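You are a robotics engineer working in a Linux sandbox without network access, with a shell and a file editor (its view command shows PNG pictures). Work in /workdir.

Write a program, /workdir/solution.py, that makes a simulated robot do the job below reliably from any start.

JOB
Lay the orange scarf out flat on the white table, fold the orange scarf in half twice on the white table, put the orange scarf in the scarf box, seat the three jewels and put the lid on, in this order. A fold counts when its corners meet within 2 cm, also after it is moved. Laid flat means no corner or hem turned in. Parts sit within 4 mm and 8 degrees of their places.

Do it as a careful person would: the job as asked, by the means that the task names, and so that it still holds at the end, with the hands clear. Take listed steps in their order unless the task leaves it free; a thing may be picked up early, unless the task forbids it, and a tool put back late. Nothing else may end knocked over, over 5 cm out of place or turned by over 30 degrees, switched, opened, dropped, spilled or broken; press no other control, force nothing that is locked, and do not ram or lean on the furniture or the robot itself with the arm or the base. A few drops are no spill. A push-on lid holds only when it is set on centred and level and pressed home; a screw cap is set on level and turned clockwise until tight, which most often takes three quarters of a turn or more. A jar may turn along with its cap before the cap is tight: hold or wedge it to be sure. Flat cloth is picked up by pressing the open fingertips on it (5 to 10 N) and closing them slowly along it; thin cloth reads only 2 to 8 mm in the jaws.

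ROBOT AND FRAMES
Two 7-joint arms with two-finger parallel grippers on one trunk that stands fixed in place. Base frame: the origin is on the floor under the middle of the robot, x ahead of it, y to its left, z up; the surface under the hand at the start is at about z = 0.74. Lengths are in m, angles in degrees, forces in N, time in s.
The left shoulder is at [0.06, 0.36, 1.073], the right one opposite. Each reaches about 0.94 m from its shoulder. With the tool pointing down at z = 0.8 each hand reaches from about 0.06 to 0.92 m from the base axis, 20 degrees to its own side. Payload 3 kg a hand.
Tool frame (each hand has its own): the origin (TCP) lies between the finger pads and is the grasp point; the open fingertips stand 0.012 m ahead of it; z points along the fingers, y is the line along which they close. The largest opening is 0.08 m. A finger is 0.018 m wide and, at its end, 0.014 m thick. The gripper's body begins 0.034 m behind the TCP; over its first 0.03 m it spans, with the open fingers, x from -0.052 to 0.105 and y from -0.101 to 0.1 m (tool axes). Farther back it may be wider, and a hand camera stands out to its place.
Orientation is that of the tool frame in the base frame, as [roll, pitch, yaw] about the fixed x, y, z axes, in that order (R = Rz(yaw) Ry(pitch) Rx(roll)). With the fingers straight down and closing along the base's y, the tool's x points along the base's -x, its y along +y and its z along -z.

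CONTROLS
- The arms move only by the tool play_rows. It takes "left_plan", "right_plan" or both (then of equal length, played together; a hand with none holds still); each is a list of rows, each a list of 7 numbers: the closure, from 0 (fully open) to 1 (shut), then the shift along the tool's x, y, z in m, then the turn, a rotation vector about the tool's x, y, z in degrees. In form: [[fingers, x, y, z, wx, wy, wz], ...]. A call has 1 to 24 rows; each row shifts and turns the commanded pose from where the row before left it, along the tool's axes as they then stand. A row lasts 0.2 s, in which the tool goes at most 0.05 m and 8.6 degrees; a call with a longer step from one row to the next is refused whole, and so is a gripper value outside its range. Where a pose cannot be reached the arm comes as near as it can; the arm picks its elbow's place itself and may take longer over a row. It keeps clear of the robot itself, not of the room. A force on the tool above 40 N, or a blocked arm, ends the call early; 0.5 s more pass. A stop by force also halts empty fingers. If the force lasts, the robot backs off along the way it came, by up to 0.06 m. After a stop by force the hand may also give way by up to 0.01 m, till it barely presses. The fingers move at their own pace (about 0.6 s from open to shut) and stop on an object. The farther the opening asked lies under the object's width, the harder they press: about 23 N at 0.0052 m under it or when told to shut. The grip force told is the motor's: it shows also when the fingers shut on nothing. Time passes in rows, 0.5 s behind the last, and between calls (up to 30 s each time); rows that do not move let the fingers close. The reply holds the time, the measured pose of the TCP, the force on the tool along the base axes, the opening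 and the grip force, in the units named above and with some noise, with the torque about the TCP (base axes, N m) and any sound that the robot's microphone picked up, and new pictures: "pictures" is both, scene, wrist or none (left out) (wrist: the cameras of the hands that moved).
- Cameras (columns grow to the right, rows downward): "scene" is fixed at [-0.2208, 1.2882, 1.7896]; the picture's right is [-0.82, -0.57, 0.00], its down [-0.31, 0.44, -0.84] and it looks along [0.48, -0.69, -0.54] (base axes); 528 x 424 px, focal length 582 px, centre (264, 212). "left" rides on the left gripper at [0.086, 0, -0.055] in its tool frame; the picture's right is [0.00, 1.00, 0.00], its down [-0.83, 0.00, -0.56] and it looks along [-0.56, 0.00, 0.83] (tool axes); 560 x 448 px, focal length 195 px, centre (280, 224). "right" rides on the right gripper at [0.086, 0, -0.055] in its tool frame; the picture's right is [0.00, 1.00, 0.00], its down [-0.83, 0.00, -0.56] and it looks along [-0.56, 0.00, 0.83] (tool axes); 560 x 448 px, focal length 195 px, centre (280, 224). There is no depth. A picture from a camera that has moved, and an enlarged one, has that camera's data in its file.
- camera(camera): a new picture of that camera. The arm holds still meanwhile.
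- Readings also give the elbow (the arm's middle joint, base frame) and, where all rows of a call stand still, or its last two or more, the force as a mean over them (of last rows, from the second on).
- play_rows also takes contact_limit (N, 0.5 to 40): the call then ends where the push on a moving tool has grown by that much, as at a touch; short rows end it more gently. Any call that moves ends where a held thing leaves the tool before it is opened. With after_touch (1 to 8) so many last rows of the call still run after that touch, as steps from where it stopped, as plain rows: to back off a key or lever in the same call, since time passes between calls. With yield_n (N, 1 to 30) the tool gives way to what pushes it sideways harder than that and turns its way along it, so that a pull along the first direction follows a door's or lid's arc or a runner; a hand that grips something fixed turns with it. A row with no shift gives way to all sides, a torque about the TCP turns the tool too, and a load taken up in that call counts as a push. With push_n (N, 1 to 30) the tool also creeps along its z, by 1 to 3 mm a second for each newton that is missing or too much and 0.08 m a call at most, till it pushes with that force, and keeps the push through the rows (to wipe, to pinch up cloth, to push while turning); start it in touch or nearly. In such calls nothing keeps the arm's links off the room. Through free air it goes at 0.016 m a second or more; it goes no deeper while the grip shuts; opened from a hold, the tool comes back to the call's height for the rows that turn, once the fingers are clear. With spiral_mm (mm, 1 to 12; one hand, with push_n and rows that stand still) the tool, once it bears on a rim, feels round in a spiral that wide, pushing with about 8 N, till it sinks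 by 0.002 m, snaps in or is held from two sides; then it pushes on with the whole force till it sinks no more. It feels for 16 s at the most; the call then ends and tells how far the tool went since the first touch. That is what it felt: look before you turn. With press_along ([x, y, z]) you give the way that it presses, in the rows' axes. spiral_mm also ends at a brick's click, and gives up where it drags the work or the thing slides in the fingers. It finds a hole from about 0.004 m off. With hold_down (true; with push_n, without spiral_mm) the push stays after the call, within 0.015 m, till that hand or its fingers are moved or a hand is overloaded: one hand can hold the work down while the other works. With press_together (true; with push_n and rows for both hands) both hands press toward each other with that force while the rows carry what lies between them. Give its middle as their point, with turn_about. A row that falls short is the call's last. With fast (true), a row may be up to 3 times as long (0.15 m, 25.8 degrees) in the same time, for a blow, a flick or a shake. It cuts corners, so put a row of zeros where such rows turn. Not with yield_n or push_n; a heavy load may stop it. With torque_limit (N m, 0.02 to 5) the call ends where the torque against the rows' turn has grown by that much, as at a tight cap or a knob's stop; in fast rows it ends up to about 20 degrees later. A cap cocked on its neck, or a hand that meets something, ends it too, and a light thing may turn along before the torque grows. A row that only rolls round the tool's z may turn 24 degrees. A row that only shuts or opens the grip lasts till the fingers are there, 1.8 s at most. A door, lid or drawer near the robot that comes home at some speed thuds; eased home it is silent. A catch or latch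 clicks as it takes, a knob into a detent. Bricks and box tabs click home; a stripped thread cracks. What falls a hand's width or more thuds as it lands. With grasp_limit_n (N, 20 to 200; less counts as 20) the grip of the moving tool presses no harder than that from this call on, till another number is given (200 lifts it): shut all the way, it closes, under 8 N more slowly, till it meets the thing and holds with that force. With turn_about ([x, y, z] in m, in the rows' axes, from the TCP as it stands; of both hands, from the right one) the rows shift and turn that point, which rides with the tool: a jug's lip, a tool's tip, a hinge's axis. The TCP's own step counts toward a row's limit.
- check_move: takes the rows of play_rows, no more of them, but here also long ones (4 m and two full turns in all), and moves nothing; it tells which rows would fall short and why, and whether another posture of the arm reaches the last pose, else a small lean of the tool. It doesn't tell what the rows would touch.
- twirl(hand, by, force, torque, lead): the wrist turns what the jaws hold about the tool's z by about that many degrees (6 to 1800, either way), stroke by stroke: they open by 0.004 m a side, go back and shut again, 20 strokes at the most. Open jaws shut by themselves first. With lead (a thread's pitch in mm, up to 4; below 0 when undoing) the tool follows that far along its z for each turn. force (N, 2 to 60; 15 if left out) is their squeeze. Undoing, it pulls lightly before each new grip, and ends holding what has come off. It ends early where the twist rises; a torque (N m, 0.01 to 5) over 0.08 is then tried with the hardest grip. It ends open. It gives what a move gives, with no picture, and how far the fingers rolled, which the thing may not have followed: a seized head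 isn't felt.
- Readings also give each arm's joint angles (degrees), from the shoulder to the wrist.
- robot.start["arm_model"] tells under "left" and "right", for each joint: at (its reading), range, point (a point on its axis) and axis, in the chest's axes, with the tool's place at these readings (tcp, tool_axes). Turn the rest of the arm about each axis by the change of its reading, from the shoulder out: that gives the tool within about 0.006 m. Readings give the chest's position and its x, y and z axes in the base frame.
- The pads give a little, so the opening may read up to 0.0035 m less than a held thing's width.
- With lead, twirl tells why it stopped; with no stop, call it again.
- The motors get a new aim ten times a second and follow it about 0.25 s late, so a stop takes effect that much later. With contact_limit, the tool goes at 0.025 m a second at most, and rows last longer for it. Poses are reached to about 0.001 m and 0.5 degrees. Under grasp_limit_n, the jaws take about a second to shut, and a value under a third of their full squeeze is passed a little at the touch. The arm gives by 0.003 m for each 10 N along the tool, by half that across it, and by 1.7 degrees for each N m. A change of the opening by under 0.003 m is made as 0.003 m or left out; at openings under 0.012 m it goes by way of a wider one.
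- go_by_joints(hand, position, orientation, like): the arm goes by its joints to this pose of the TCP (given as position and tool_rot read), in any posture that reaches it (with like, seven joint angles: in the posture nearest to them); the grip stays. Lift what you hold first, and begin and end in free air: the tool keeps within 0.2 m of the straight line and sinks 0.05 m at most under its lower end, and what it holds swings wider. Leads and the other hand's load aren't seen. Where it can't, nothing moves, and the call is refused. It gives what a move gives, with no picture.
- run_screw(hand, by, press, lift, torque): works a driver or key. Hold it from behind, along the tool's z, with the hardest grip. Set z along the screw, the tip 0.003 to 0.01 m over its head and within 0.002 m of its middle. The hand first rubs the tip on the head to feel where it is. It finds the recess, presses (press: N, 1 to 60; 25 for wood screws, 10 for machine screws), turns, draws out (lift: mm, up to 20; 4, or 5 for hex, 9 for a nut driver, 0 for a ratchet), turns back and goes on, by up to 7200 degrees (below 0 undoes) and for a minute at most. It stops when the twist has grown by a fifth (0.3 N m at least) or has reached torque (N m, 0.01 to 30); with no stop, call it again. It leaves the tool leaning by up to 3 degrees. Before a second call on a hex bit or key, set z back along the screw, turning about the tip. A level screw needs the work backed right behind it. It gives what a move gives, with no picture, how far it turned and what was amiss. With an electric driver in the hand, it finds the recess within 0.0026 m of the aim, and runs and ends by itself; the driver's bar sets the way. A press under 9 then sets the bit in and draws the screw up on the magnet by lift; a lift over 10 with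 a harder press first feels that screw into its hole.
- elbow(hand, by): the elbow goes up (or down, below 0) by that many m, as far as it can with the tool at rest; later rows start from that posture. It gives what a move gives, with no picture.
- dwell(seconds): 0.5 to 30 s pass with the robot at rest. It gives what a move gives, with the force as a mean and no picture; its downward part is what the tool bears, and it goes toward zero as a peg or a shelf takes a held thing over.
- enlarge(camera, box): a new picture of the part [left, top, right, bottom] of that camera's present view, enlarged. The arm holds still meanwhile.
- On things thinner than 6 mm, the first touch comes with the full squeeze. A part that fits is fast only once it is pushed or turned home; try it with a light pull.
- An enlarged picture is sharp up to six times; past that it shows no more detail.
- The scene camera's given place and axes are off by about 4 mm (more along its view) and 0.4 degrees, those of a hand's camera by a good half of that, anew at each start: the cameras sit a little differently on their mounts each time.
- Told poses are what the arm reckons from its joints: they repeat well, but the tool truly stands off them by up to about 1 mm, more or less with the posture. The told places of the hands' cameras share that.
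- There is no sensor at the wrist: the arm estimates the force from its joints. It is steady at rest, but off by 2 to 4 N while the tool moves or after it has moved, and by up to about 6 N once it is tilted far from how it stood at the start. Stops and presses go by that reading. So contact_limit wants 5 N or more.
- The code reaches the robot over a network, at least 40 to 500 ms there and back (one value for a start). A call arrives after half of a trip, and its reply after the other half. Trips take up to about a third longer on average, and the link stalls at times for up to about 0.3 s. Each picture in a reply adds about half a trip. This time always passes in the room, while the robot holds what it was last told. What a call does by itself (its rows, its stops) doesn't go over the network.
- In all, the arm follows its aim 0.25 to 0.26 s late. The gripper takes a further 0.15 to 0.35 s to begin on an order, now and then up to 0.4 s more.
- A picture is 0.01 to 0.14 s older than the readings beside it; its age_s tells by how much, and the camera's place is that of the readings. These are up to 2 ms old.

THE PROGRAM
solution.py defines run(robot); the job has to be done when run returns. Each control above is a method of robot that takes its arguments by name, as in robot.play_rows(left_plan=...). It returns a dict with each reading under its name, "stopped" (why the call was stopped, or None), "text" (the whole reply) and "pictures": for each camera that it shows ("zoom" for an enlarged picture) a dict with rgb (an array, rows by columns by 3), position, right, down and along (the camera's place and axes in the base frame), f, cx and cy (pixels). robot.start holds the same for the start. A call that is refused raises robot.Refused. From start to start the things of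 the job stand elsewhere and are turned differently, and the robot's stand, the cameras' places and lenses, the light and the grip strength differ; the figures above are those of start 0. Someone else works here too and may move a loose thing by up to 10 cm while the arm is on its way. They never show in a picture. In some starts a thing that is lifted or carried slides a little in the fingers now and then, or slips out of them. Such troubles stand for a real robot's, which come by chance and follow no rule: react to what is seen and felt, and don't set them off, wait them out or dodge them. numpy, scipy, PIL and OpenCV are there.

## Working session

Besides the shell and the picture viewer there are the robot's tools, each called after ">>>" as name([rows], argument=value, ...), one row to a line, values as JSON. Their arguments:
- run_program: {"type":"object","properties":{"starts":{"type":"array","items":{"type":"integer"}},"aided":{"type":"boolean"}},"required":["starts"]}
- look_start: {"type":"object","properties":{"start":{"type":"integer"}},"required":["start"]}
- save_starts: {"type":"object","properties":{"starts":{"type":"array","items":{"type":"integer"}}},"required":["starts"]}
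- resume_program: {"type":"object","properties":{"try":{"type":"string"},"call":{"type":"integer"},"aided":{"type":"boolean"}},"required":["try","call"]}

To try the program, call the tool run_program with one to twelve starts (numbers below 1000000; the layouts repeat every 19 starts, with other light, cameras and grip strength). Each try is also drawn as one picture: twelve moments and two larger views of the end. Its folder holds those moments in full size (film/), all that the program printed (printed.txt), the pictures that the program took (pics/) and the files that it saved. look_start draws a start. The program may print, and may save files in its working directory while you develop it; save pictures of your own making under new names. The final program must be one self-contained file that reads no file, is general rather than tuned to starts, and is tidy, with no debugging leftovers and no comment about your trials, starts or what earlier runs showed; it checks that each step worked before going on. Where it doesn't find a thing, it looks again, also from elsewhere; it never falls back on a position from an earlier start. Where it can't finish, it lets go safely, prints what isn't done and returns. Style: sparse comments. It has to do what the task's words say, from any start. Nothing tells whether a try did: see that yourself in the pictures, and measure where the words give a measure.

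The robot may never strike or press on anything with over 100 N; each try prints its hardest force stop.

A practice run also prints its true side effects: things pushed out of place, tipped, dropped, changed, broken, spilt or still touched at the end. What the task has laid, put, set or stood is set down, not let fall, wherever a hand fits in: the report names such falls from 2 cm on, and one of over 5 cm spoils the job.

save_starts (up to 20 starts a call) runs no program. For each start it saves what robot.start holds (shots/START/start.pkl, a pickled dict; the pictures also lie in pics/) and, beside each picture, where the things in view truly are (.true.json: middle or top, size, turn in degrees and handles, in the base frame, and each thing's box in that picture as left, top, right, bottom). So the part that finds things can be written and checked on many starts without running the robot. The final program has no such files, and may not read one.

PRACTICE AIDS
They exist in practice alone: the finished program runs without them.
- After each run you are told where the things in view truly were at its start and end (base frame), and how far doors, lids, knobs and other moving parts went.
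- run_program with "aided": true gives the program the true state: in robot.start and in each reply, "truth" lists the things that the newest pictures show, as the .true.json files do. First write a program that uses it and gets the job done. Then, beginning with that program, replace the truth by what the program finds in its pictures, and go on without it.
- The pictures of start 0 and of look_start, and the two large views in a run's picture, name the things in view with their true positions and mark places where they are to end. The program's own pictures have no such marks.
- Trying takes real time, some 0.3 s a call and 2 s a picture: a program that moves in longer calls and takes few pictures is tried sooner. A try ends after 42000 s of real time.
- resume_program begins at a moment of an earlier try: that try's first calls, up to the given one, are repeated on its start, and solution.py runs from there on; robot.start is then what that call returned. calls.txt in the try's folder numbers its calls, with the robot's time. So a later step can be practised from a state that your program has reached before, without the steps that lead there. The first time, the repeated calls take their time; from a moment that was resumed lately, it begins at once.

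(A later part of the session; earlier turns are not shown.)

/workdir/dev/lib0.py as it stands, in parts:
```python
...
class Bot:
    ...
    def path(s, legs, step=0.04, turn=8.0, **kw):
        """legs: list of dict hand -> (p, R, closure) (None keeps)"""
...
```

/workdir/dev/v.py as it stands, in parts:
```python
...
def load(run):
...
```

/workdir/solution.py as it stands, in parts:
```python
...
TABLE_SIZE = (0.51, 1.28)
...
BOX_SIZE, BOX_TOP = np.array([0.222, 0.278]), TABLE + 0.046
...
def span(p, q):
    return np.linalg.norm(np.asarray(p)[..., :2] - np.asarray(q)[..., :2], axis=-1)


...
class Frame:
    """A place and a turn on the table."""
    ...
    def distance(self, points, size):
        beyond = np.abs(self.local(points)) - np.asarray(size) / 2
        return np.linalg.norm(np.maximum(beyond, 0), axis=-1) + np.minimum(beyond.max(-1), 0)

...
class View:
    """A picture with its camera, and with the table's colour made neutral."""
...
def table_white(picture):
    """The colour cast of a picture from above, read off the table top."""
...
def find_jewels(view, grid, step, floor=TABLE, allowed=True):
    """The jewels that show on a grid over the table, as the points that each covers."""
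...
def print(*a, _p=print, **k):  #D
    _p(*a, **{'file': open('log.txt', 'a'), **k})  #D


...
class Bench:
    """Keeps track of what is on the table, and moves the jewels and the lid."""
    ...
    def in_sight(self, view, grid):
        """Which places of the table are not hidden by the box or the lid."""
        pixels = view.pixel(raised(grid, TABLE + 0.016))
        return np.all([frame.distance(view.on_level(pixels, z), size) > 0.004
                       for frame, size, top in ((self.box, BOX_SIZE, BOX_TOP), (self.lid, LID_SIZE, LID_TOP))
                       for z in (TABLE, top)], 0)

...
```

```bash
cd /workdir; sed -n 300,600p src/d_scarf.py
```

```text
        return self.watch()

    def unroll(self, sheet, key):
        """Presses down a corner whose tip is curled under, with a stroke inward that tips it over the right way."""
        hand, corner, blunt = 'left' if key[1] > 0 else 'right', sheet.pointing(key), sheet.missing[key]
        if self.bench.room(corner.at(-blunt, 0), 'scarf') > 0.028:
            self.rig.park(OTHER[hand])
            self.rig.play(self.over(hand, corner, blunt, 0, TABLE + 0.1, 0.048), self.over(hand, corner, blunt, 0, TABLE + 0.02, 0.02),
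                          self.over(hand, corner, blunt + 0.008, 0, TABLE + 0.012, 0.004),
                          self.over(hand, corner, blunt + 0.02, 0, TABLE + 0.004, 0.004))
            self.rig.play({hand: {}, 'rows': 8}, push_n=8)
            self.rig.go(hand, z=TABLE + 0.11)
            self.rig.look(hand, around=raised(corner.xy, TABLE), radius=0.06); D.cloth('unrolled', key)  #D

    def slide(self, frames, spots, gap):
        """Presses on the scarf and slides it from the first frame through the others.

        Each hand's spot is its place and its yaw in those frames. Of two hands the left one leans,
        to keep its camera above the box and, when they have turned far, its wrist off the other arm.
        """
        rig = self.rig

        def pose(frame, a, b, yaw):
            lean = np.interp(frame.yaw, (35, 75), (-5, 15)) if b > 0 else 0
            return dict(xy=frame.at(a, b) - TIP * np.sin(np.radians(lean)) * toward(frame.yaw + yaw), yaw=frame.yaw + yaw, lean=lean)

        first, *stages = [{hand: pose(frame, *spot) for hand, spot in spots.items()} for frame in frames]
        rig.play({hand: dict(first[hand], z=0.84, roll=0, gap=gap) for hand in spots},
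                 {**{hand: dict(z=TABLE + TIP + 0.02) for hand in spots}, 'step': 0.035},
                 {**{hand: dict(z=TABLE + TIP + 0.004) for hand in spots}, 'step': 0.006})
        rig.play({**{hand: {} for hand in spots}, 'rows': 6}, push_n=8)
        rig.play(*[{**stage, 'step': 0.012} for stage in stages], {'rows': 1}, push_n=8)
        rig.play({hand: dict(z=0.9) for hand in spots})
        sheet = self.watch()
        D.cloth('slid', frames[-1].xy)  #D
        return sheet

    def slide_to_edge(self, sheet):
        """Slides the scarf till its near side hangs over the table's edge."""
        left, right = sheet.tip[Sheet.NEAR_LEFT], sheet.tip[Sheet.NEAR_RIGHT]
        hem, x = Frame((left + right) / 2, heading(left - right) - 90), self.bench.edge - self.OVERHANG
        if span(left, right) < 0.25:
            return self.slide([hem, Frame((x, hem.xy[1]))], {'left': (0.048, 0, 0)}, OPEN)
        spots = {hand: (0.048, SIDE[hand] * (span(left, right) / 2 - 0.035), self.SQUARE_ON[hand]) for hand in HANDS}
        return self.slide(hem.turning_to(Frame((x, self.lane)), 1), spots, 0.004)

    def turn_to_edge(self, sheet):
        """Turns the halved scarf so that its hems lie on the left, and slides its end over the table's edge."""
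        edge = self.bench.edge
        turned = Frame((edge + 0.18, self.lane - np.clip(self.lane, -0.02, 0.02)), 90)
        end = Frame((edge - self.OVERHANG - 0.003 + sheet.sides[::2].mean() / 2, self.lane - np.clip(self.lane, -0.11, 0.11)), 90)
        spots = {'left': (0, 0.12, -90), 'right': (0, -0.12, 90)}
        return self.slide(Frame(sheet.middle, sheet.frame.yaw).turning_to(turned) + [end], spots, OPEN)

    def corners_to_edge(self, sheet):
        """Turns the folded scarf and slides its four corners over the table's edge; tells where along it they hang."""
        edge, tip, y = self.bench.edge, sheet.tip[Sheet.FAR_LEFT], self.lane - np.clip(self.lane, -0.07, 0.07)
        for _ in range(3):
            frames = Frame(sheet.middle, nearest(heading(tip - sheet.middle), 90)).turning_to(Frame((edge + 0.135, y), 180))
            frames.append(Frame((edge - 0.03 + span(tip, sheet.middle), y), 180))
            sheet = self.slide(frames, {'left': (0.02, 0, -180)}, OPEN)
            tip = sheet.points[np.argmin(sheet.points[:, 0])]
            D.log('point', tip[0] - edge)  #D
            if tip[0] < edge - 0.014:
                return sheet.points[np.abs(sheet.points[:, 0] - edge) < 0.015, 1].mean()
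        raise Trouble('the corners of the scarf do not hang over the edge')

    def hang_over(self, sheet, margin):
        """Sees to it that both near corners of the slid scarf hang over the edge; tells where to grip them."""
        for tries_left in (2, 1, 0):
            x, y = sheet.points.T
            ends = np.percentile(y[x < max(self.bench.edge + 0.015, x.min() + 0.03)], (99.8, 0.2)) + (-margin, margin)
            overhang = self.bench.edge - np.array([x[np.abs(y - end) < 0.012].min(initial=1) for end in ends])
            D.log('overhang', overhang)  #D
            if overhang.min() > (0.01 if tries_left else 0.005):
                return dict(zip(HANDS, ends))
            if tries_left:
                sheet = self.slide_to_edge(sheet)
        raise Trouble('the scarf does not hang over the edge')

    def far_corner(self, hand, guess):
        """The far corner on a hand's side, as its camera sees it."""
        grid = Frame(guess).grid((0.16, 0.14), 0.001)
        view = self.rig.look(hand, around=raised(guess, TABLE), radius=0.09)
        points = grid[cloth_mask(view.sample(raised(grid, TABLE + 0.002)), 0.001)]
        if len(points) < 500:
            raise Trouble('a far corner of the scarf was not seen')
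        out = points @ (1, SIDE[hand])
        tip = points[out > out.max() - 0.003].mean(0)
        close = points[span(points, tip) < 0.03]
        square = np.array([np.percentile(close[:, 0], 99), SIDE[hand] * np.percentile(SIDE[hand] * close[:, 1], 99)])
        D.cloth('far', hand, tip, square)  #D
        return (tip + square) / 2

    def lay_again(self, sheet):
        """Lets the scarf hang from its near corners, held flat, and lays it down again toward the robot."""
        places = self.hang_over(self.slide_to_edge(sheet), 0.012)
        splay = self.grip_overhang(places, 1)

        def leg(x, z, step=0.045):
            return {'step': step, **{hand: self.slanted(hand, x, y, z, 35, splay[hand]) for hand, y in places.items()}}

        far = min(0.48, 0.87 - self.bench.edge)
        self.haul(leg(0.07, 0.13), leg(0.22, 0.38), leg(far, 0.35), {'rows': 3})
        D.cloth('hung')  #D
        self.haul(leg(far - 0.08, 0.29, 0.03), leg(0.12, 0.05, 0.03), leg(0.05, 0.02, 0.02))
        self.slip_out(HANDS, 180)

    def lay_flat(self, sheet):
        """Works on the scarf till it lies flat in the work area."""
        square, passes = (SCARF, SCARF), 0
        while True:
            spread = sheet.matches(square, 0.04)
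            if spread or sheet.has_near_hem(0.05) and sheet.area > 0.8 * SCARF ** 2:
                curled = [key for key in Sheet.CORNERS if (spread if key[0] > 0 else 0.005 < sheet.missing[key] < 0.035)]
                sheet = self.smooth(sheet, curled) if curled else sheet
            curled = [key for key in Sheet.CORNERS if sheet.blunt[key] > 0.012]
            if curled and sheet.matches(square, 0.022):
                for key in curled:
                    self.unroll(sheet, key)
                sheet = self.smooth(self.watch(), curled)
            pointed = max(sheet.blunt.values()) < (0.012 if self.openings < 6 else 0.02)
            if pointed and sheet.matches(square, 0.016):
                return sheet
            if passes < 1 + pointed and sheet.has_near_hem(0.025 if passes else 0.05):
                self.lay_again(sheet)
                passes += 1
            elif self.openings < 15:
                self.open_out(sheet)
                passes = 0
            else:
                raise GiveUp('the scarf did not come to lie flat')
            sheet = self.watch()

    def fold(self, sheet, margin, layers):
        """Takes the overhanging near corners and lays them on the far ones."""
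        rig, edge = self.rig, self.bench.edge
        places = self.hang_over(sheet, margin)
        splay = self.grip_overhang(places, layers)
        start = {hand: np.array([0.44, y]) for hand, y in places.items()}

        def leg(spots, z, tilt, step=0.025, part=0):
            return {'step': step, **{hand: self.slanted(hand, x - edge, y, z, tilt, (1 - part) * splay[hand], -part * min(0.8 * splay[hand], 15))
                                     for hand, (x, y) in spots.items()}}

        def arc(part):
            middle, across = (far['left'] + far['right']) / 2, far['left'] - far['right']
            half = span(*start.values()) / 2
            half += np.clip(np.linalg.norm(across) / 2 - margin - half, -0.003, 0.001)
            end = Frame(middle, heading(across) - 90)
            spots = {hand: start[hand] + part * (end.at(-self.SHORT_OF[layers], SIDE[hand] * half) - start[hand]) for hand in HANDS}
            return leg(spots, 0.16 - 0.138 * part + 0.02 * np.sin(np.pi * part), 35 - 65 * part, 0.02, part)

        self.haul(leg(start, 0.12, 45), leg(start, 0.215, 40), leg(start, 0.16, 35), {'rows': 1})
        D.log('top', [np.array(rig.joints[h]).astype(int).tolist() for h in HANDS])  #D
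        far = {hand: self.far_corner(hand, np.array([0.62, y])) for hand, y in places.items()}
        self.haul(arc(0.2), arc(0.4), arc(0.6), {'rows': 1})
        far = {hand: self.far_corner(hand, far[hand]) for hand in HANDS}
        self.haul(arc(0.8), arc(1.0), {'rows': 2})
        [self.rig.look(h, FULL) for h in HANDS]; D.cloth('placed', np.array([self.tips(h) for h in HANDS]), [np.array(rig.joints[h]).astype(int).tolist() for h in HANDS])  #D
        self.slip_out(HANDS, 0)

    def pack(self, sheet):
        """Lifts the folded scarf by its four corners and lays it down along a diagonal of the box."""
        self.bench.look_at_box()
        edge, box, y = self.bench.edge, self.bench.box, self.corners_to_edge(sheet)
        self.grip_overhang({'left': y}, 4)
        if self.rig.width['left'] < 0.0026:
            raise Trouble('not all four corners are in the jaws')
        inside = box.at(*INSIDE)
        way = nearest(box.yaw + 45, 180 + heading(inside - shoulder('left')), 90)

        def leg(ahead, z, step=0.02):
            x, y = inside + ahead * toward(way)
            return {'left': self.slanted('left', x - edge, y, z, 27, way - 180), 'step': step}

        D.log('way', way, inside, box.yaw)  #D
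        self.haul({'left': self.slanted('left', 0.05, y, 0.14, 45), 'step': 0.025},
                  {'left': self.slanted('left', 0.13, y, 0.31, 30), 'step': 0.03}, leg(-0.13, 0.31, 0.035), {'rows': 4})
        self.rig.look('left', FULL); D.cloth('hung', np.array(self.rig.joints['left']).astype(int))  #D
        self.haul(leg(-0.125, 0.235), leg(-0.06, 0.175), leg(0.01, 0.11), leg(0.055, 0.07), leg(0.085, 0.052, 0.012), {'rows': 2})
        self.rig.look('left', FULL); D.cloth('in', self.tips('left'))  #D
        self.slip_out(['left'], way)
        points = self.seen_in_box()
        inside = Frame(self.bench.box.at(*INSIDE), self.bench.box.yaw)
        tip = inside.at(*np.clip(inside.local(points[np.argmax(points @ toward(way))]), -0.083, 0.083))
        self.wipe('left', {'left': Frame(tip, way)}, 4, floor=BOX_FLOOR)
        self.seen_in_box()

    def seen_in_box(self):
        """The points of the scarf, which has to lie within the walls of the box and still be a square."""
        bench = self.bench
        view = bench.look_at_box()
        grid = bench.box.grid((0.4, 0.45), 0.001)
        points = grid[cloth_mask(view.sample(raised(grid, BOX_FLOOR + 0.008)), 0.001)]
        outside = Frame(bench.box.at(*INSIDE), bench.box.yaw).distance(points, INSIDE_SIZE) > 0.016
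        if len(points) > 3000: sheet = Sheet(points); D.cloth('packed', len(points), outside.sum(), bench.box.local(points).min(0), bench.box.local(points).max(0), (sheet.sides * 1000).astype(int), (np.array(list(sheet.missing.values())) * 1000).astype(int))  #D
        if len(points) < 3000 or outside.sum() > 60 or not Sheet(points).matches((SCARF / 2, SCARF / 2), 0.04):
            raise Trouble('the scarf does not lie well in the box')
        return points

    def settle(self, size, corners, layers):
        """Checks a fold by its outline, and wipes down the corners that were laid on each other."""
        sheet = self.watch()
        if not sheet.matches(size, 0.03):
            raise Trouble('the fold is not true')
        for hand, key in corners.items():
            self.wipe(hand, {hand: sheet.pointing(key)}, layers)
            self.rig.go(hand, y=sheet.corner[key][1], z=0.9)
        return self.watch()

    def fold_and_pack(self):
        bench = self.bench
        bench.clear_with_left()
        self.lane = bench.work.xy[1]
        sheet = self.lay_flat(self.watch(bench.cloth[:, 1].mean() if len(bench.cloth) else None))
        self.fold(self.slide_to_edge(sheet), 0.012, 1)
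        sheet = self.settle((SCARF / 2, SCARF), {'left': Sheet.FAR_LEFT, 'right': Sheet.FAR_RIGHT}, 2)
        self.fold(self.turn_to_edge(sheet), 0.015, 2)
        self.pack(self.settle((SCARF / 2, SCARF / 2), {'left': Sheet.FAR_LEFT}, 4))
        self.packed = True
        bench.cloth = bench.cloth[:0]

    def let_go(self):
        """Lowers the scarf onto the work area if a hand has it."""
        rig, bench = self.rig, self.bench
        hands = [hand for hand in HANDS if self.holds(hand) and hand not in bench.held]
        if len(hands) == 2:
            rig.play({hand: dict(x=max(rig.pose[hand][0], bench.edge + 0.1), z=max(rig.pose[hand][2], 0.84)) for hand in hands},
                     contact_limit=40)
            rig.play({hands.pop(): dict(gap=0.03)}, {'rows': 3}, grasp_limit_n=200)
        for hand in hands:
            x, y, z = rig.pose[hand][:3]
            aloft = z > 0.79 or x < bench.edge + 0.03
            if aloft:
                rig.play({hand: dict(x=np.clip(x, bench.edge + 0.1, 0.6), z=max(z, 0.84))}, contact_limit=40)
            bench.let_go(OTHER[hand])
            rig.park(OTHER[hand])
            if aloft:
                yaw = rig.pose[hand][3]
                upright = {} if rig.twisted(hand) else dict(yaw=nearest(yaw, easy_yaw(hand, bench.work.xy), 180), lean=0, roll=0)
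                rig.play({hand: dict(z=max(z, 1.22 if upright else 1.0))},
                         {hand: dict(upright, xy=bench.work.at(-0.07, -0.05 * SIDE[hand]))},
                         {hand: dict(xy=bench.work.at(-0.05, 0.08 * SIDE[hand]), z=0.785 if upright else 0.82), 'step': 0.03})
            self.drop(hand, gap=0.03)


def let_go(bench, scarf):
    """Empties both hands as gently as it can."""
    for step in (scarf.let_go, lambda: bench.let_go('left'), lambda: bench.let_go('right'), lambda: bench.rig.park(*HANDS)):
        for _ in range(3):
            try:
                step()
                break
            except Trouble as trouble:
                print(f'While letting go: {trouble}.')


def run(robot):
    rig = Rig(robot)
    bench = Bench(rig)
    scarf = Scarf(rig, bench)
    for _ in range(24):
        try:
            bench.prepare()
            if not scarf.packed:
                scarf.fold_and_pack()
            for name in POCKETS:
                if name not in bench.seated:
                    bench.seat(name)
            bench.close_box()
            break
        except SystemExit: return  #D
        except Trouble as trouble:
            print(f'Trying again: {trouble}.')
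            D.trouble(trouble, rig)  #D
            let_go(bench, scarf)
        except GiveUp as trouble:
            print(f'Giving up: {trouble}.')
            break
    try:
        rig.park(*HANDS)
    except Trouble as trouble:
        print(f'While taking the hands away: {trouble}.')
    undone = ['folding and packing the scarf'] * (not scarf.packed)
    undone += [f'seating the {name}' for name in POCKETS if name not in bench.seated] + ['putting the lid on'] * (not bench.closed)
    print(f'Not done: {", ".join(undone)}.' if undone else 'Done.')
_run = run  #D
def run(robot):  #D
    try: _run(robot)  #D
    except SystemExit: pass  #D
    except Exception: import traceback; D.log('CRASH', traceback.format_exc())  #D
```

```bash
cd /workdir; cat dev/v.py; ls dev; ls runs | tail -30; cat dev/mock.py | head -80
```

```text
import sys, pickle, glob, numpy as np, cv2
def load(run):
    out=[]
    try: f=open(f'/workdir/runs/{run}/log.pkl','rb')
    except FileNotFoundError: return out
    while True:
        try: out.append(pickle.load(f))
        except Exception: break
        if out[-1]['pic']['rgb'].ndim<3: out[-1]['pic']['rgb']=cv2.imdecode(out[-1]['pic']['rgb'],1)
    return out
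def sheet(ims, path='/workdir/pics/a.png', cols=4, w=400):
    tiles=[]
    for im,txt in ims:
        im=np.ascontiguousarray(np.clip(im,0,255).astype(np.uint8))
        s=min(w/im.shape[1], w*0.8/im.shape[0]); im=cv2.resize(im,(int(im.shape[1]*s),int(im.shape[0]*s)),interpolation=cv2.INTER_AREA)
        t=np.zeros((int(w*0.8),w,3),np.uint8); t[:im.shape[0],:im.shape[1]]=im
        cv2.putText(t,txt,(3,14),0,0.45,(0,0,0),3); cv2.putText(t,txt,(3,14),0,0.45,(0,255,0),1); tiles.append(t)
    cols=min(cols,len(tiles))
    while len(tiles)%cols: tiles.append(np.zeros_like(tiles[0]))
    cv2.imwrite(path,np.vstack([np.hstack(tiles[i:i+cols]) for i in range(0,len(tiles),cols)])[...,::-1])
if __name__=='__main__':
    # usage: v.py [cols=4] [w=400] run:idx,idx | run:tag | run (list)
    ims=[];kw={}
    for a in sys.argv[1:]:
        if '=' in a: k,v=a.split('='); kw[k]=int(v) if v.isdigit() else v; continue
        run,_,sel=a.partition(':')
        r,s=run.split('_'); P=load(f'{r}_start{s}')
        if not sel: print(run,' '.join(f"{i}:{p['tag']}@{p['t']:.0f}" for i,p in enumerate(P))); continue
        for x in sel.split(','):
            if x.lstrip('-').isdigit(): idx=[int(x)%len(P)]
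            elif '..' in x: a0,b0=x.split('..'); idx=range(int(a0),min(int(b0)+1,len(P)))
            else: idx=[i for i,p in enumerate(P) if p['tag']==x]
            ims+=[(P[i]['pic']['rgb'],f"{s}:{i} {P[i]['tag']} {P[i]['hand'][0]} {P[i]['t']:.0f}") for i in idx]
    if ims: sheet(ims,**kw)
ap2.py
ap3.py
ap4.py
ap5.py
apex.py
boxc.py
c1.py
c2.py
cc.py
cor.py
corn.py
cub.py
dev4.py
e1.py
e10.py
e2.py
e3.py
e4.py
e5.py
e6.py
e7.py
e8.py
e9.py
f1.py
feas.py
flat.py
flatq.py
floor.py
ik.py
ik2.py
ik3.py
init.py
lay.py
lay2.py
lay4.py
lg.sh
lib0.py
lib1.py
m1.py
mock.py
mont.py
moved.py
oh.py
oo.py
opt4.py
pale.py
pale2.py
pale3.py
pale4.py
pin.py
pk.py
rect.py
rib.py
rib2.py
rounds.py
s.py
seq.py
slips.py
t1.py
t2.py
t3.py
t4.py
t5.py
t6.py
t7.py
t8.py
tab.py
tag.py
top.py
tops.py
v.py
v1.py
v2.py
v3.py
v4.py
v5.py
vis.py
wh.py
z4.py
048_start141
048_start142
048_start143
048_start144
048_start145
048_start146
048_start147
048_start148
048_start149
048_start150
049_start104
049_start123
049_start142
049_start28
049_start47
049_start66
049_start85
049_start9
050_start139
050_start142
050_start144
050_start145
050_start147
050_start148
050_start151
050_start152
050_start153
050_start154
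050_start155
050_start156
"""Kinematic dry run: catches Python errors, refused rows and poses out of reach."""
import sys, json, glob, numpy as np
sys.path.insert(0,'/workdir')
import solution as S
from scipy.spatial.transform import Rotation as R
class Robot:
    class Refused(Exception): pass
    def __init__(s):
        s.p={'left':np.array([.53,.3,1.03]),'right':np.array([.59,-.27,1.05])}; s.R={h:R.from_euler('xyz',[180,0,180],degrees=True) for h in s.p}
        s.w={h:.08 for h in s.p}; s.t=0; s.thing=.002; s.start=s.reply(); s.worst={}
    def reply(s,stopped=None):
        r={'clock':s.t,'stopped':stopped,'text':''}
        for h in s.p: r.update({h+'_position':s.p[h].copy(),h+'_tool_rot':s.R[h].as_euler('xyz',degrees=True),h+'_grip_width':s.w[h],h+'_joint angles':[-S.SIDE[h]*S.heading(s.p[h][:2]-S.shoulder(h))]+[0]*6})
        return r
    def go_by_joints(s,hand,position,orientation,like):
        s.p[hand]=np.array(position); s.R[hand]=R.from_euler('xyz',orientation,degrees=True); return s.reply()
    def play_rows(s,**k):
        fr=[f for f in __import__('traceback').extract_stack() if 'solution' in f.filename]
        names=[f.name for f in fr if f.name not in('send','play','go','haul','run','<module>')]
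        n=max(len(k.get(h+'_plan',[])) for h in s.p); assert 1<=n<=24
        for i in range(n):
            for h in s.p:
                if h+'_plan' not in k: continue
                row=np.array(k[h+'_plan'][i]); assert np.linalg.norm(row[1:4])<=.05 and np.linalg.norm(row[4:])<=8.6,(names,row)
                s.p[h]=s.p[h]+s.R[h].apply(row[1:4]); s.R[h]=s.R[h]*R.from_rotvec(row[4:],degrees=True)
                s.w[h]=max((1-row[0])*.08, s.thing if row[0]>.99 else 0)
                f=s.R[h].as_matrix()[:,2]; w=s.p[h]-.21*f-np.array([.06,.36*S.SIDE[h],1.073]); L=np.hypot(w@f,np.linalg.norm(np.cross(w,f))-.088)
                if L>.712: s.worst[names[-1]+h[0]]=round(max(L,s.worst.get(names[-1]+h[0],0)),3)
            s.t+=.2
            B=np.array([[x,y,z] for x in np.linspace(-.052,.105,7) for y in np.linspace(-.1,.1,9) for z in (-.034,-.064)])
            P={h:s.p[h]+s.R[h].apply(B) for h in s.p}
            dd=np.linalg.norm(P['left'][:,None]-P['right'][None],axis=-1).min()
            if dd<.03: s.worst['GAP '+names[-1]]=round(min(dd,s.worst.get('GAP '+names[-1],1)),3)
            if k.get('contact_limit') and names[-1]=='lower' and i==n-2: return s.reply('touch')
            if k.get('contact_limit') and names[-1]=='stretch' and i==n-4: return s.reply('touch')
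        s.t+=1
        return s.reply()
for k in map(int,sys.argv[1:]):
    T={}
    for f in glob.glob(f'/workdir/shots/{k}/pics/*.true.json'):
        for x in json.load(open(f))['things']: T[x['name']]=x
    ro=Robot(); rig=S.Rig(ro); b=S.Bench(rig); sc=S.Scarf(rig,b); S.D.start=k; F=S.Frame
    c=T['white table']['top']; b.table=F(c); b.edge=c[0]-.264
    b.box=F(T['scarf box']['centre'],T['scarf box']['yaw']); b.lid=F(T['scarf box lid']['centre'],T['scarf box lid']['yaw'])
    b.jewels={n:np.array(T[m]['centre'][:2]) for n,m in (('ring','scarf ring'),('round brooch',)*2,('square brooch',)*2)}
    rig.look=lambda *a,**k:type('V',(),{'sample':lambda s,p:np.zeros(p.shape)+(200,130,50)})(); b.survey=lambda *a:None; S.table_border=lambda *a:0
    b.choose_work_area(); y=b.work.xy[1]; e=b.edge
    S.fit_cuboid=lambda v,f,*a:f
    def close(hand,name,xy): rig.travel(hand,xy,.87,0); ro.thing=S.WIDTH[name]; return F(xy,10)
    b.close_look=close; b.lid_in_hand=lambda:(0,0)
    tl=S.Bench.take_lid
    def take_lid(hand): ro.thing=.025; tl(b,hand)
    b.take_lid=take_lid
    rect=lambda x,yy,sx,sy,a=0:F((x,yy),a).grid((sx,sy),.001).reshape(-1,2)
    tri=rect(e-.01,y,.35,.35,45); tri=tri[tri[:,0]>e+.0]
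    near=rect(e+.21,y,.35,.35); near=near[((near-(e+.21,y))@(1,-1)<.28)&((near-(e+.21,y))@(-1,1)<.335)&((near-(e+.21,y))@(-1,-1)<.335)]
    y2=y-np.clip(y,-.11,.11); y3=y-np.clip(y,-.07,.07)
    st={'p':rect(.63,y,.13,.27,10)}
    def after(name,*outs):
        f=getattr(sc,name); outs=list(outs)
        def g(*a,**k):
            if name in('slide_to_edge','turn_to_edge'): st['p']=outs.pop(0) if len(outs)>1 else outs[0]; return f(*a,**k)
            r=f(*a,**k); st['p']=outs.pop(0) if len(outs)>1 else outs[0]; return r
        setattr(sc,name,g)
    after('pick_up',rect(e+.22,y,.4,.1,40)); after('lay_triangle',tri); after('open_out',near); after('lay_again',rect(e+.21,y,.35,.35))
    after('slide_to_edge',rect(e+.155,y,.35,.35),rect(e+.175,y,.35,.35),rect(e+.155,y,.35,.35),rect(e+.155,y2,.35,.175)); after('turn_to_edge',rect(e+.175,y2,.35,.175))
    after('fold',rect(.54 if e<.4 else .65,y,.175,.35),rect(.54 if e<.4 else .65,y2,.175,.175))
    c2=sc.corners_to_edge
    def cte(sh): st['p']=rect(e+.094,y3,.175,.175,45); return c2(sh)
    sc.corners_to_edge=cte
    def outline(hand,x,yy,z):
        rig.travel(hand,(e+x,yy),z,0,gap=.08); ro.thing=.0027
        return st['p']
    sc.watch=lambda yy=None:(rig.park('right'),S.Sheet(outline('left',.12,sc.lane,1.13)))[1]
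    sc.far_corner=lambda h,g:np.array([.63,g[1]+.012*S.SIDE[h]])
    sc.outline=outline
    tc=sc.take_trailing_hem
    def trail(): ro.thing=.002; return tc()
    sc.take_trailing_hem=trail
    ph=S.Bench.press_home; b.press_home=lambda *a:ph(b,*a) or True
```

```bash
cd /workdir; python3 dev/v.py 050_151 | cut -c1-1500; python3 dev/v.py 050_153 | cut -c1-2500; cat dev/vis.py | head -40; grep -n "close\|grip\|TROUBLE" runs/050_start153/log.txt | cut -c1-220 | head -40
```

```text
050_151 0:survey@2 1:survey@2 2:survey@6 3:measure@13 4:measure@16 5:measure@19 6:measure@26 7:measure@29 8:measure@32 9:choose_work_area@36 10:close_look@38 11:close_look@59 12:survey@82 13:survey@82 14:survey@85 15:close_look@96 16:survey@117 17:survey@117 18:survey@120 19:close_look@127 20:outline@148 21:pinch@160 22:survey@170 23:survey@172 24:outline@192 25:pinch@204 26:outline@220 27:pinch@235 28:outline@240 29:pinch@252 30:outline@274 31:pinch@287 32:survey@296 33:survey@298 34:outline@321 35:pinch@336 36:outline@352 37:pinch@366 38:outline@398 39:outline@447 40:outline@463 41:grip_overhang@484 42:grip_overhang@484 43:outline@508 44:outline@574 45:outline@590 46:grip_overhang@610 47:grip_overhang@610 48:far_corner@615 49:far_corner@615 50:far_corner@618 51:far_corner@618 52:fold@620 53:fold@620 54:outline@631 55:outline@658 56:outline@680 57:grip_overhang@701 58:grip_overhang@701 59:far_corner@706 60:far_corner@706 61:far_corner@708 62:far_corner@708 63:fold@711 64:fold@711 65:outline@723 66:outline@736 67:measure@738 68:outline@753 69:grip_overhang@767 70:pack@776 71:pack@781 72:measure@791 73:measure@803 74:survey@812 75:survey@812 76:survey@816 77:measure@821 78:close_look@825 79:survey@837 80:survey@837 81:survey@840 82:measure@846 83:close_look@850 84:survey@863 85:survey@863 86:survey@866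 87:measure@872 88:close_look@875 89:survey@888 90:survey@888 91:survey@891 92:measure@897 93:close_look@901 94:survey@913 95:survey@913 96:survey@916 97:measure@922 98:close_loo
050_153 0:survey@3 1:survey@3 2:survey@6 3:measure@14 4:measure@17 5:measure@19 6:measure@26 7:measure@30 8:measure@33 9:choose_work_area@36 10:close_look@38 11:close_look@58 12:outline@75 13:pinch@88 14:survey@97 15:survey@100 16:measure@105 17:survey@118 18:survey@121 19:measure@125 20:survey@137 21:survey@140 22:measure@144 23:outline@181 24:pinch@195 25:outline@218 26:pinch@227 27:outline@255 28:outline@304 29:outline@319 30:grip_overhang@339 31:grip_overhang@339 32:outline@367 33:outline@417 34:outline@432 35:grip_overhang@450 36:grip_overhang@450 37:far_corner@455 38:far_corner@455 39:far_corner@457 40:far_corner@457 41:fold@460 42:fold@460 43:outline@471 44:outline@500 45:outline@522 46:grip_overhang@542 47:grip_overhang@542 48:far_corner@547 49:far_corner@547 50:far_corner@549 51:far_corner@549 52:fold@552 53:fold@552 54:outline@563 55:outline@576 56:measure@578 57:outline@594 58:grip_overhang@609 59:pack@618 60:pack@623 61:measure@632 62:measure@644 63:measure@646 64:close_look@648 65:survey@666 66:survey@666 67:survey@669 68:measure@674 69:close_look@676 70:survey@690 71:survey@690 72:survey@694 73:measure@699 74:close_look@701 75:survey@714 76:survey@714 77:survey@718 78:measure@722 79:close_look@724 80:survey@740 81:survey@740 82:survey@743 83:measure@751 84:close_look@752 85:survey@768 86:survey@768 87:survey@772 88:measure@776 89:close_look@778 90:survey@794 91:survey@794 92:survey@796 93:measure@800 94:close_look@803 95:insert@816 96:insert@833 97:press_home@842 98:survey@851 99:survey@851 100:survey@854 101:close_look@859 102:measure@879 103:close_look@881 104:insert@895 105:insert@912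 106:press_home@920 107:survey@931 108:survey@931 109:survey@934 110:close_look@939 111:measure@958 112:close_look@960 113:insert@974 114:insert@991 115:press_home@999 116:survey@1009 117:survey@1009 118:survey@1012 119:close_look@1022 120:measure@1041 121:close_look@1043 122:insert@1057 123:insert@1074 124:press_home@1083 125:survey@1092 126:survey@1092 127:survey@1095 128:close_look@1100 129:measure@1119 130:close_look@1121 131:insert@1134 132:insert@1152 133:press_home@1160 134:survey@1170 135:survey@1170 136:survey@1173 137:close_look@1179 138:survey@1198 139:survey@1198 140:survey@1201 141:close_look@1206 142:measure@1227 143:close_look@1230 144:insert@1244 145:insert@1261 146:survey@1279 147:survey@1279 148:survey@1282 149:measure@1288 150:close_look@1291 151:insert@1304 152:insert@1322 153:press_home@1330 154:survey@1340 155:survey@1340 156:survey@1344 
import sys,glob,numpy as np
sys.path[:0]=['/workdir','/workdir/dev']
from solution import *
from builtins import print
from v import load
NM={'ring':'scarf ring','round brooch':'round brooch','square brooch':'square brooch'}
bad=n=0
for d in sorted(glob.glob(f'/workdir/runs/{sys.argv[1]}_start*')):
    run=d.split('/')[-1]; P=load(run)
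    for i,p in enumerate(P):
        T=p['truth']
        if p['tag'] not in('survey','close_look') or 'scarf box' not in T or 'scarf box lid' not in T: continue
        if p['tag']=='survey' and i>30: continue
        b=Bench(None); b.table=Frame(T['white table']['top'])
        b.box=Frame(T['scarf box']['centre'],T['scarf box']['yaw']); b.lid=Frame(T['scarf box lid']['centre'],T['scarf box lid']['yaw'])
        v=View(p['pic'],p['white'] if p['white'] is not None else table_white(p['pic']),p['mount'])
        if p['tag']=='survey':
            grid=b.table.grid(TABLE_SIZE,0.0015); f=find_jewels(v,grid,0.0015,allowed=b.in_sight(v,grid)); lim=0.02
        else:
            xy=v.on_level(np.array([v.rgb.shape[1]/2,v.rgb.shape[0]/2]),TABLE)
            if b.box.distance(xy,BOX_SIZE)<0: continue
            grid=Frame(xy).grid((0.1,0.1),0.0004); f=find_jewels(v,grid,0.0004,TABLE,b.in_sight(v,grid)); lim=0.002
            if not f: print(run,i,'nothing')
        for k,pts in f.items():
            n+=1
            e=span(pts.mean(0),T[NM[k]]['centre']) if NM[k] in T else 9
            if e>lim: bad+=1; print(run,i,p['tag'],k,round(e,4),pts.mean(0).round(3))
print(n,bad)
5:   38|2 close ring [0.4147, 0.1432] 0.0 ([0.416, 0.143, 0.752], 15.0, 0)
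6:   43|2 grip ring 0.0253 [0.4145, 0.1423, 0.7657, -46.2995, -0.1, -0.3] ([0.415, 0.142, 0.752], 22.0, 1)
8:   58|3 close square brooch [0.4275, 0.0069] -38.6598 ([0.429, 0.007, 0.749], 51.0, 0)
9:   63|3 grip square brooch 0.0267 [0.4277, 0.0065, 0.7607, -38.9, 0.1, 0.0] ([0.428, 0.006, 0.749], 51.0, 0)
16:  110|7 grip lid 0.0226 [0.6803, -0.2908, 0.7774, 108.2, 0.3, 0.0] ([0.681, -0.291, 0.761], -72.0, 0)
19:  112|8 TROUBLE stopped in row 3 (right hand): the held thing left the tool; the commanded pose is now the measured one ['clear_with_right', 'move', 'set_down', 'carry', 'play'] {'left': [0.539, 0.449, 1.359, -54.7, -
22:  130|10 grip lid 0.0228 [0.6825, -0.3069, 0.7764, 101.7005, -0.3, -0.1] ([0.683, -0.307, 0.761], -78.0, 0)
25:  132|10 TROUBLE stopped in row 5 (right hand): the held thing left the tool; the commanded pose is now the measured one ['clear_with_right', 'move', 'take_lid', 'grip', 'play'] {'left': [0.539, 0.449, 1.359, -54.7, -
28:  150|13 grip lid 0.0228 [0.6822, -0.3068, 0.7768, 101.9003, -0.1, -0.2] ([0.682, -0.307, 0.761], -78.0, 0)
109:  648|62 close ring [0.4463, 0.4781] 0.0 ([0.447, 0.479, 0.752], 22.0, 0)
110:  654|63 grip ring 0.0255 [0.446, 0.4787, 0.7647, 1.9003, -0.1, -0.2] ([0.447, 0.479, 0.752], 24.0, 0)
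113:  658|63 TROUBLE stopped in row 6 (left hand): the held thing left the tool; the commanded pose is now the measured one ['run', 'seat', 'insert', 'carry', 'play'] {'left': [0.652, 0.452, 0.827, -3.0, -0.1, -0.2], 'ri
116:  676|64 close ring [0.5395, 0.4144] 26.5651 ([0.542, 0.415, 0.753], -154.0, 89)
117:  681|64 grip ring 0.0323 [0.5389, 0.4144, 0.7648, -8.1005, -0.3, 0.1] ([0.541, 0.415, 0.753], -154.0, 89)
119:  681|64 TROUBLE the ring was missed ['run', 'seat', 'take_jewel', 'grip'] {'left': [0.539, 0.414, 0.765, -8.101, -0.3, 0.1], 'right': [0.36, -0.599, 1.05, 0.1, 0.0, 0.1]} {'left': 0.0323, 'right': 0.08}
122:  701|65 close ring [0.5393, 0.4135] 26.5651 ([0.541, 0.415, 0.753], -154.0, 89)
123:  706|66 grip ring 0.0323 [0.5394, 0.4132, 0.7646, -8.3003, -0.2, 0.1] ([0.541, 0.413, 0.753], -153.0, 90)
125:  706|66 TROUBLE the ring was missed ['run', 'seat', 'take_jewel', 'grip'] {'left': [0.539, 0.413, 0.765, -8.3, -0.2, 0.1], 'right': [0.36, -0.6, 1.051, -0.1, 0.0, 0.0]} {'left': 0.0323, 'right': 0.08}
128:  724|66 close ring [0.539, 0.412] 26.5651 ([0.541, 0.413, 0.753], -155.0, 89)
129:  731|67 grip ring 0.0321 [0.5389, 0.411, 0.7656, -8.9007, 0.1, -0.4] ([0.54, 0.411, 0.753], -156.0, 89)
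131:  731|67 TROUBLE the ring was missed ['run', 'seat', 'take_jewel', 'grip'] {'left': [0.539, 0.411, 0.766, -8.901, 0.1, -0.4], 'right': [0.361, -0.599, 1.051, -0.1, 0.0, 0.0]} {'left': 0.0321, 'right': 0.08}
135:  752|68 close ring [0.5383, 0.41] 26.5651 ([0.54, 0.411, 0.753], -156.0, 89)
136:  758|68 grip ring 0.0319 [0.5388, 0.4101, 0.765, -8.901, -0.2, 0.3] ([0.54, 0.41, 0.753], -155.0, 89)
139:  759|68 TROUBLE stopped in row 4 (left hand): the held thing left the tool; the commanded pose is now the measured one ['run', 'seat', 'take_jewel', 'grip', 'play'] {'left': [0.539, 0.41, 0.827, -8.901, -0.2, 0.3], 
142:  778|69 close ring [0.54, 0.3464] 15.9458 ([0.543, 0.347, 0.753], -162.0, 91)
143:  783|69 grip ring 0.0319 [0.5399, 0.3471, 0.7651, -16.5, 0.0, 0.1] ([0.543, 0.347, 0.753], -162.0, 91)
146:  784|70 TROUBLE stopped in row 4 (left hand): the held thing left the tool; the commanded pose is now the measured one ['run', 'seat', 'take_jewel', 'grip', 'play'] {'left': [0.54, 0.346, 0.827, -16.5, 0.0, 0.1], 'r
149:  803|70 close ring [0.5196, 0.3402] 14.0362 ([0.521, 0.341, 0.753], -169.0, 91)
150:  808|70 grip ring 0.0315 [0.519, 0.3399, 0.7643, -17.8, 0.0, 0.0] ([0.52, 0.34, 0.753], -168.0, 91)
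156:  842|76 TROUBLE the ring is not seated ['run', 'seat'] {'left': [0.832, 0.431, 0.815, -7.1, 0.0, -0.0], 'right': [0.36, -0.6, 1.05, -0.1, 0.0, 0.0]} {'left': 0.0027, 'right': 0.08}
158:  859|77 close ring [0.8312, 0.4297] -11.3098 ([0.834, 0.43, 0.776], 175.0, 89)
159:  866|78 grip ring 0.0234 [0.8316, 0.4299, 0.7848, -9.9, 0.2, 0.0] ([0.834, 0.43, 0.776], 166.0, 92)
162:  881|79 close ring [0.4484, 0.4766] -9.4622 ([0.449, 0.477, 0.753], 174.0, 89)
163:  887|79 grip ring 0.0234 [0.4489, 0.4774, 0.7653, 1.8, 0.0, -0.2] ([0.45, 0.478, 0.753], -175.0, 88)
169:  920|84 TROUBLE the ring is not seated ['run', 'seat'] {'left': [0.833, 0.426, 0.817, -8.098, -0.3, -0.4], 'right': [0.361, -0.6, 1.051, -0.1, 0.0, 0.0]} {'left': 0.0029, 'right': 0.08}
171:  939|85 close ring [0.8332, 0.4264] -6.3406 ([0.836, 0.427, 0.776], 174.0, 89)
172:  945|85 grip ring 0.0234 [0.8335, 0.4268, 0.7839, -10.0003, 0.2, -0.1] ([0.836, 0.427, 0.776], 169.0, 90)
175:  960|86 close ring [0.4492, 0.4767] -11.3098 ([0.45, 0.477, 0.753], 174.0, 89)
176:  966|86 grip ring 0.0234 [0.4488, 0.4767, 0.7652, 1.6, -0.1, 0.0] ([0.448, 0.477, 0.753], 180.0, 91)
182:  999|90 TROUBLE the ring is not seated ['run', 'seat'] {'left': [0.836, 0.423, 0.816, -8.999, 0.1, 0.3], 'right': [0.36, -0.599, 1.05, -0.1, 0.0, 0.0]} {'left': 0.0027, 'right': 0.08}
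```

```bash
cd /workdir; python3 dev/v.py cols=3 w=500 050_153:69,94,101,103 050_151:16,74; nproc; free -g
```

```text
2
               total        used        free      shared  buff/cache   available
Mem:               3           0           3           0           0           3
Swap:              0           0           0
```

View /workdir/pics/a.png

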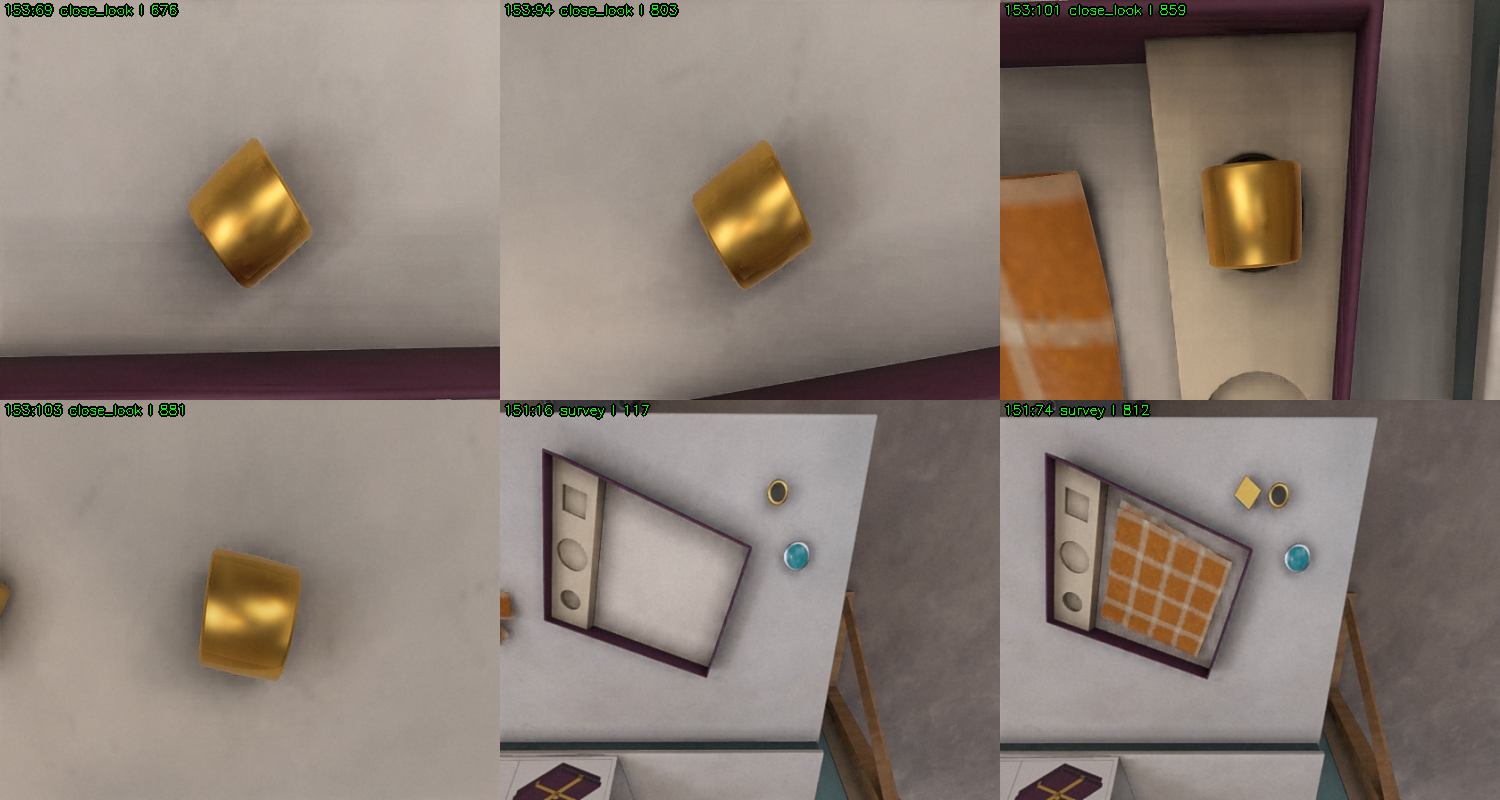

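```bash
cd /workdir; cat > dev/ringq.py <<'E'
import sys,glob,numpy as np,pickle,os
sys.path[:0]=['/workdir','/workdir/dev']
import solution as S
from solution import *
from builtins import print
from v import load
# cache patches round the true ring, and whole grids, for surveys
out=[]
for r in sys.argv[1:]:
  for d in sorted(glob.glob(f'/workdir/runs/{r}_start*')):
    run=d.split('/')[-1]; P=load(run)
    for i,p in enumerate(P):
        T=p['truth']
        if p['tag']!='survey' or not all(k in T for k in('scarf box','scarf box lid','scarf ring','white table')): continue
        if i>110: continue
        q=dict(p); q['pic']=dict(p['pic']); q['pic']['rgb']=cv2.imencode('.jpg',p['pic']['rgb'],[cv2.IMWRITE_JPEG_QUALITY,98,cv2.IMWRITE_JPEG_SAMPLING_FACTOR,cv2.IMWRITE_JPEG_SAMPLING_FACTOR_444])[1]; q['run']=run; q['i']=i
        out.append(q)
pickle.dump(out,open('/tmp/surv.pkl','wb')); print(len(out))
E
mkdir -p /tmp/w; cd /tmp/w; python3 /workdir/dev/ringq.py 047 048 050
cat > /workdir/dev/ringt.py <<'E'
import sys,glob,numpy as np,pickle,os,time
sys.path[:0]=['/workdir','/workdir/dev']
from solution import *
from builtins import print
NM={'ring':'scarf ring','round brooch':'round brooch','square brooch':'square brooch'}
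P=pickle.load(open('/tmp/surv.pkl','rb'))
k,n=(int(sys.argv[1]),int(sys.argv[2])) if len(sys.argv)>2 else (0,1)
tot={k:0 for k in NM}; miss={k:[] for k in NM}; false=[]
for p in P[k::n]:
    T=p['truth']; p['pic']['rgb']=cv2.imdecode(p['pic']['rgb'],1)
    b=Bench(None); b.table=Frame(T['white table']['top'])
    b.box=Frame(T['scarf box']['centre'],T['scarf box']['yaw']); b.lid=Frame(T['scarf box lid']['centre'],T['scarf box lid']['yaw'])
    v=View(p['pic'],p['white'] if p['white'] is not None else table_white(p['pic']),p['mount'])
    grid=b.table.grid(TABLE_SIZE,0.0015); f=find_jewels(v,grid,0.0015,allowed=b.in_sight(v,grid))
    for name,m in NM.items():
        if m not in T: continue
        c=np.array(T[m]['centre']); tag=f"{p['run'].replace('start','')}:{p['i']}"
        if name in f and span(f[name].mean(0),c)>0.02: false.append((tag,name,f[name].mean(0).round(2).tolist()))
        if c[2]<0.76 and b.box.distance(c,BOX_SIZE)>0 and abs(c[1]-v.origin[1])<0.3:
            tot[name]+=1
            if name not in f: miss[name].append((tag,round(c[1]-v.origin[1],2),round(float(b.box.distance(c,BOX_SIZE)),2)))
print(tot); [print(k,len(m),m) for k,m in miss.items()]; print('false',false)
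E
(time python3 /workdir/dev/ringt.py 0 2 > /tmp/w/r0.txt) 2>&1 | grep real & python3 /workdir/dev/ringt.py 1 2 > /tmp/w/r1.txt; wait; cut -c1-1500 /tmp/w/r0.txt /tmp/w/r1.txt
```

```text
401
real	1m0.360s
{'ring': 60, 'round brooch': 71, 'square brooch': 69}
ring 6 [('047_130:36', np.float64(0.05), 0.08), ('050_145:88', np.float64(0.02), 0.07), ('050_154:16', np.float64(0.01), 0.11), ('050_155:18', np.float64(0.04), 0.23), ('050_155:23', np.float64(0.04), 0.23), ('050_155:26', np.float64(0.04), 0.23)]
round brooch 0 []
square brooch 4 [('050_151:74', np.float64(-0.0), 0.06), ('050_151:84', np.float64(0.14), 0.06), ('050_151:94', np.float64(0.07), 0.06), ('050_151:104', np.float64(-0.0), 0.06)]
false [('050_151:74', 'ring', [0.45, 0.47]), ('050_151:84', 'ring', [0.45, 0.47]), ('050_151:94', 'ring', [0.45, 0.47]), ('050_151:104', 'ring', [0.45, 0.47])]
{'ring': 65, 'round brooch': 65, 'square brooch': 71}
ring 11 [('047_130:17', np.float64(-0.02), 0.08), ('047_130:31', np.float64(-0.02), 0.08), ('048_145:2', np.float64(-0.02), 0.15), ('048_145:15', np.float64(-0.03), 0.15), ('048_147:2', np.float64(-0.08), 0.32), ('050_145:2', np.float64(-0.03), 0.15), ('050_145:15', np.float64(-0.03), 0.15), ('050_147:2', np.float64(-0.08), 0.32), ('050_151:16', np.float64(0.04), 0.07), ('050_155:11', np.float64(-0.29), 0.23), ('050_155:13', np.float64(0.04), 0.23)]
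round brooch 0 []
square brooch 5 [('050_151:13', np.float64(0.09), 0.41), ('050_151:79', np.float64(0.07), 0.06), ('050_151:89', np.float64(-0.0), 0.06), ('050_151:99', np.float64(0.14), 0.06), ('050_151:109', np.float64(0.07), 0.06)]
false [('050_151:79', 'ring', [0.45, 0.47]), ('050_151:89', 'ring', [0.45, 0.47]), ('050_151:99', 'ring', [0.45, 0.47]), ('050_151:109', 'ring', [0.45, 0.47])]
```

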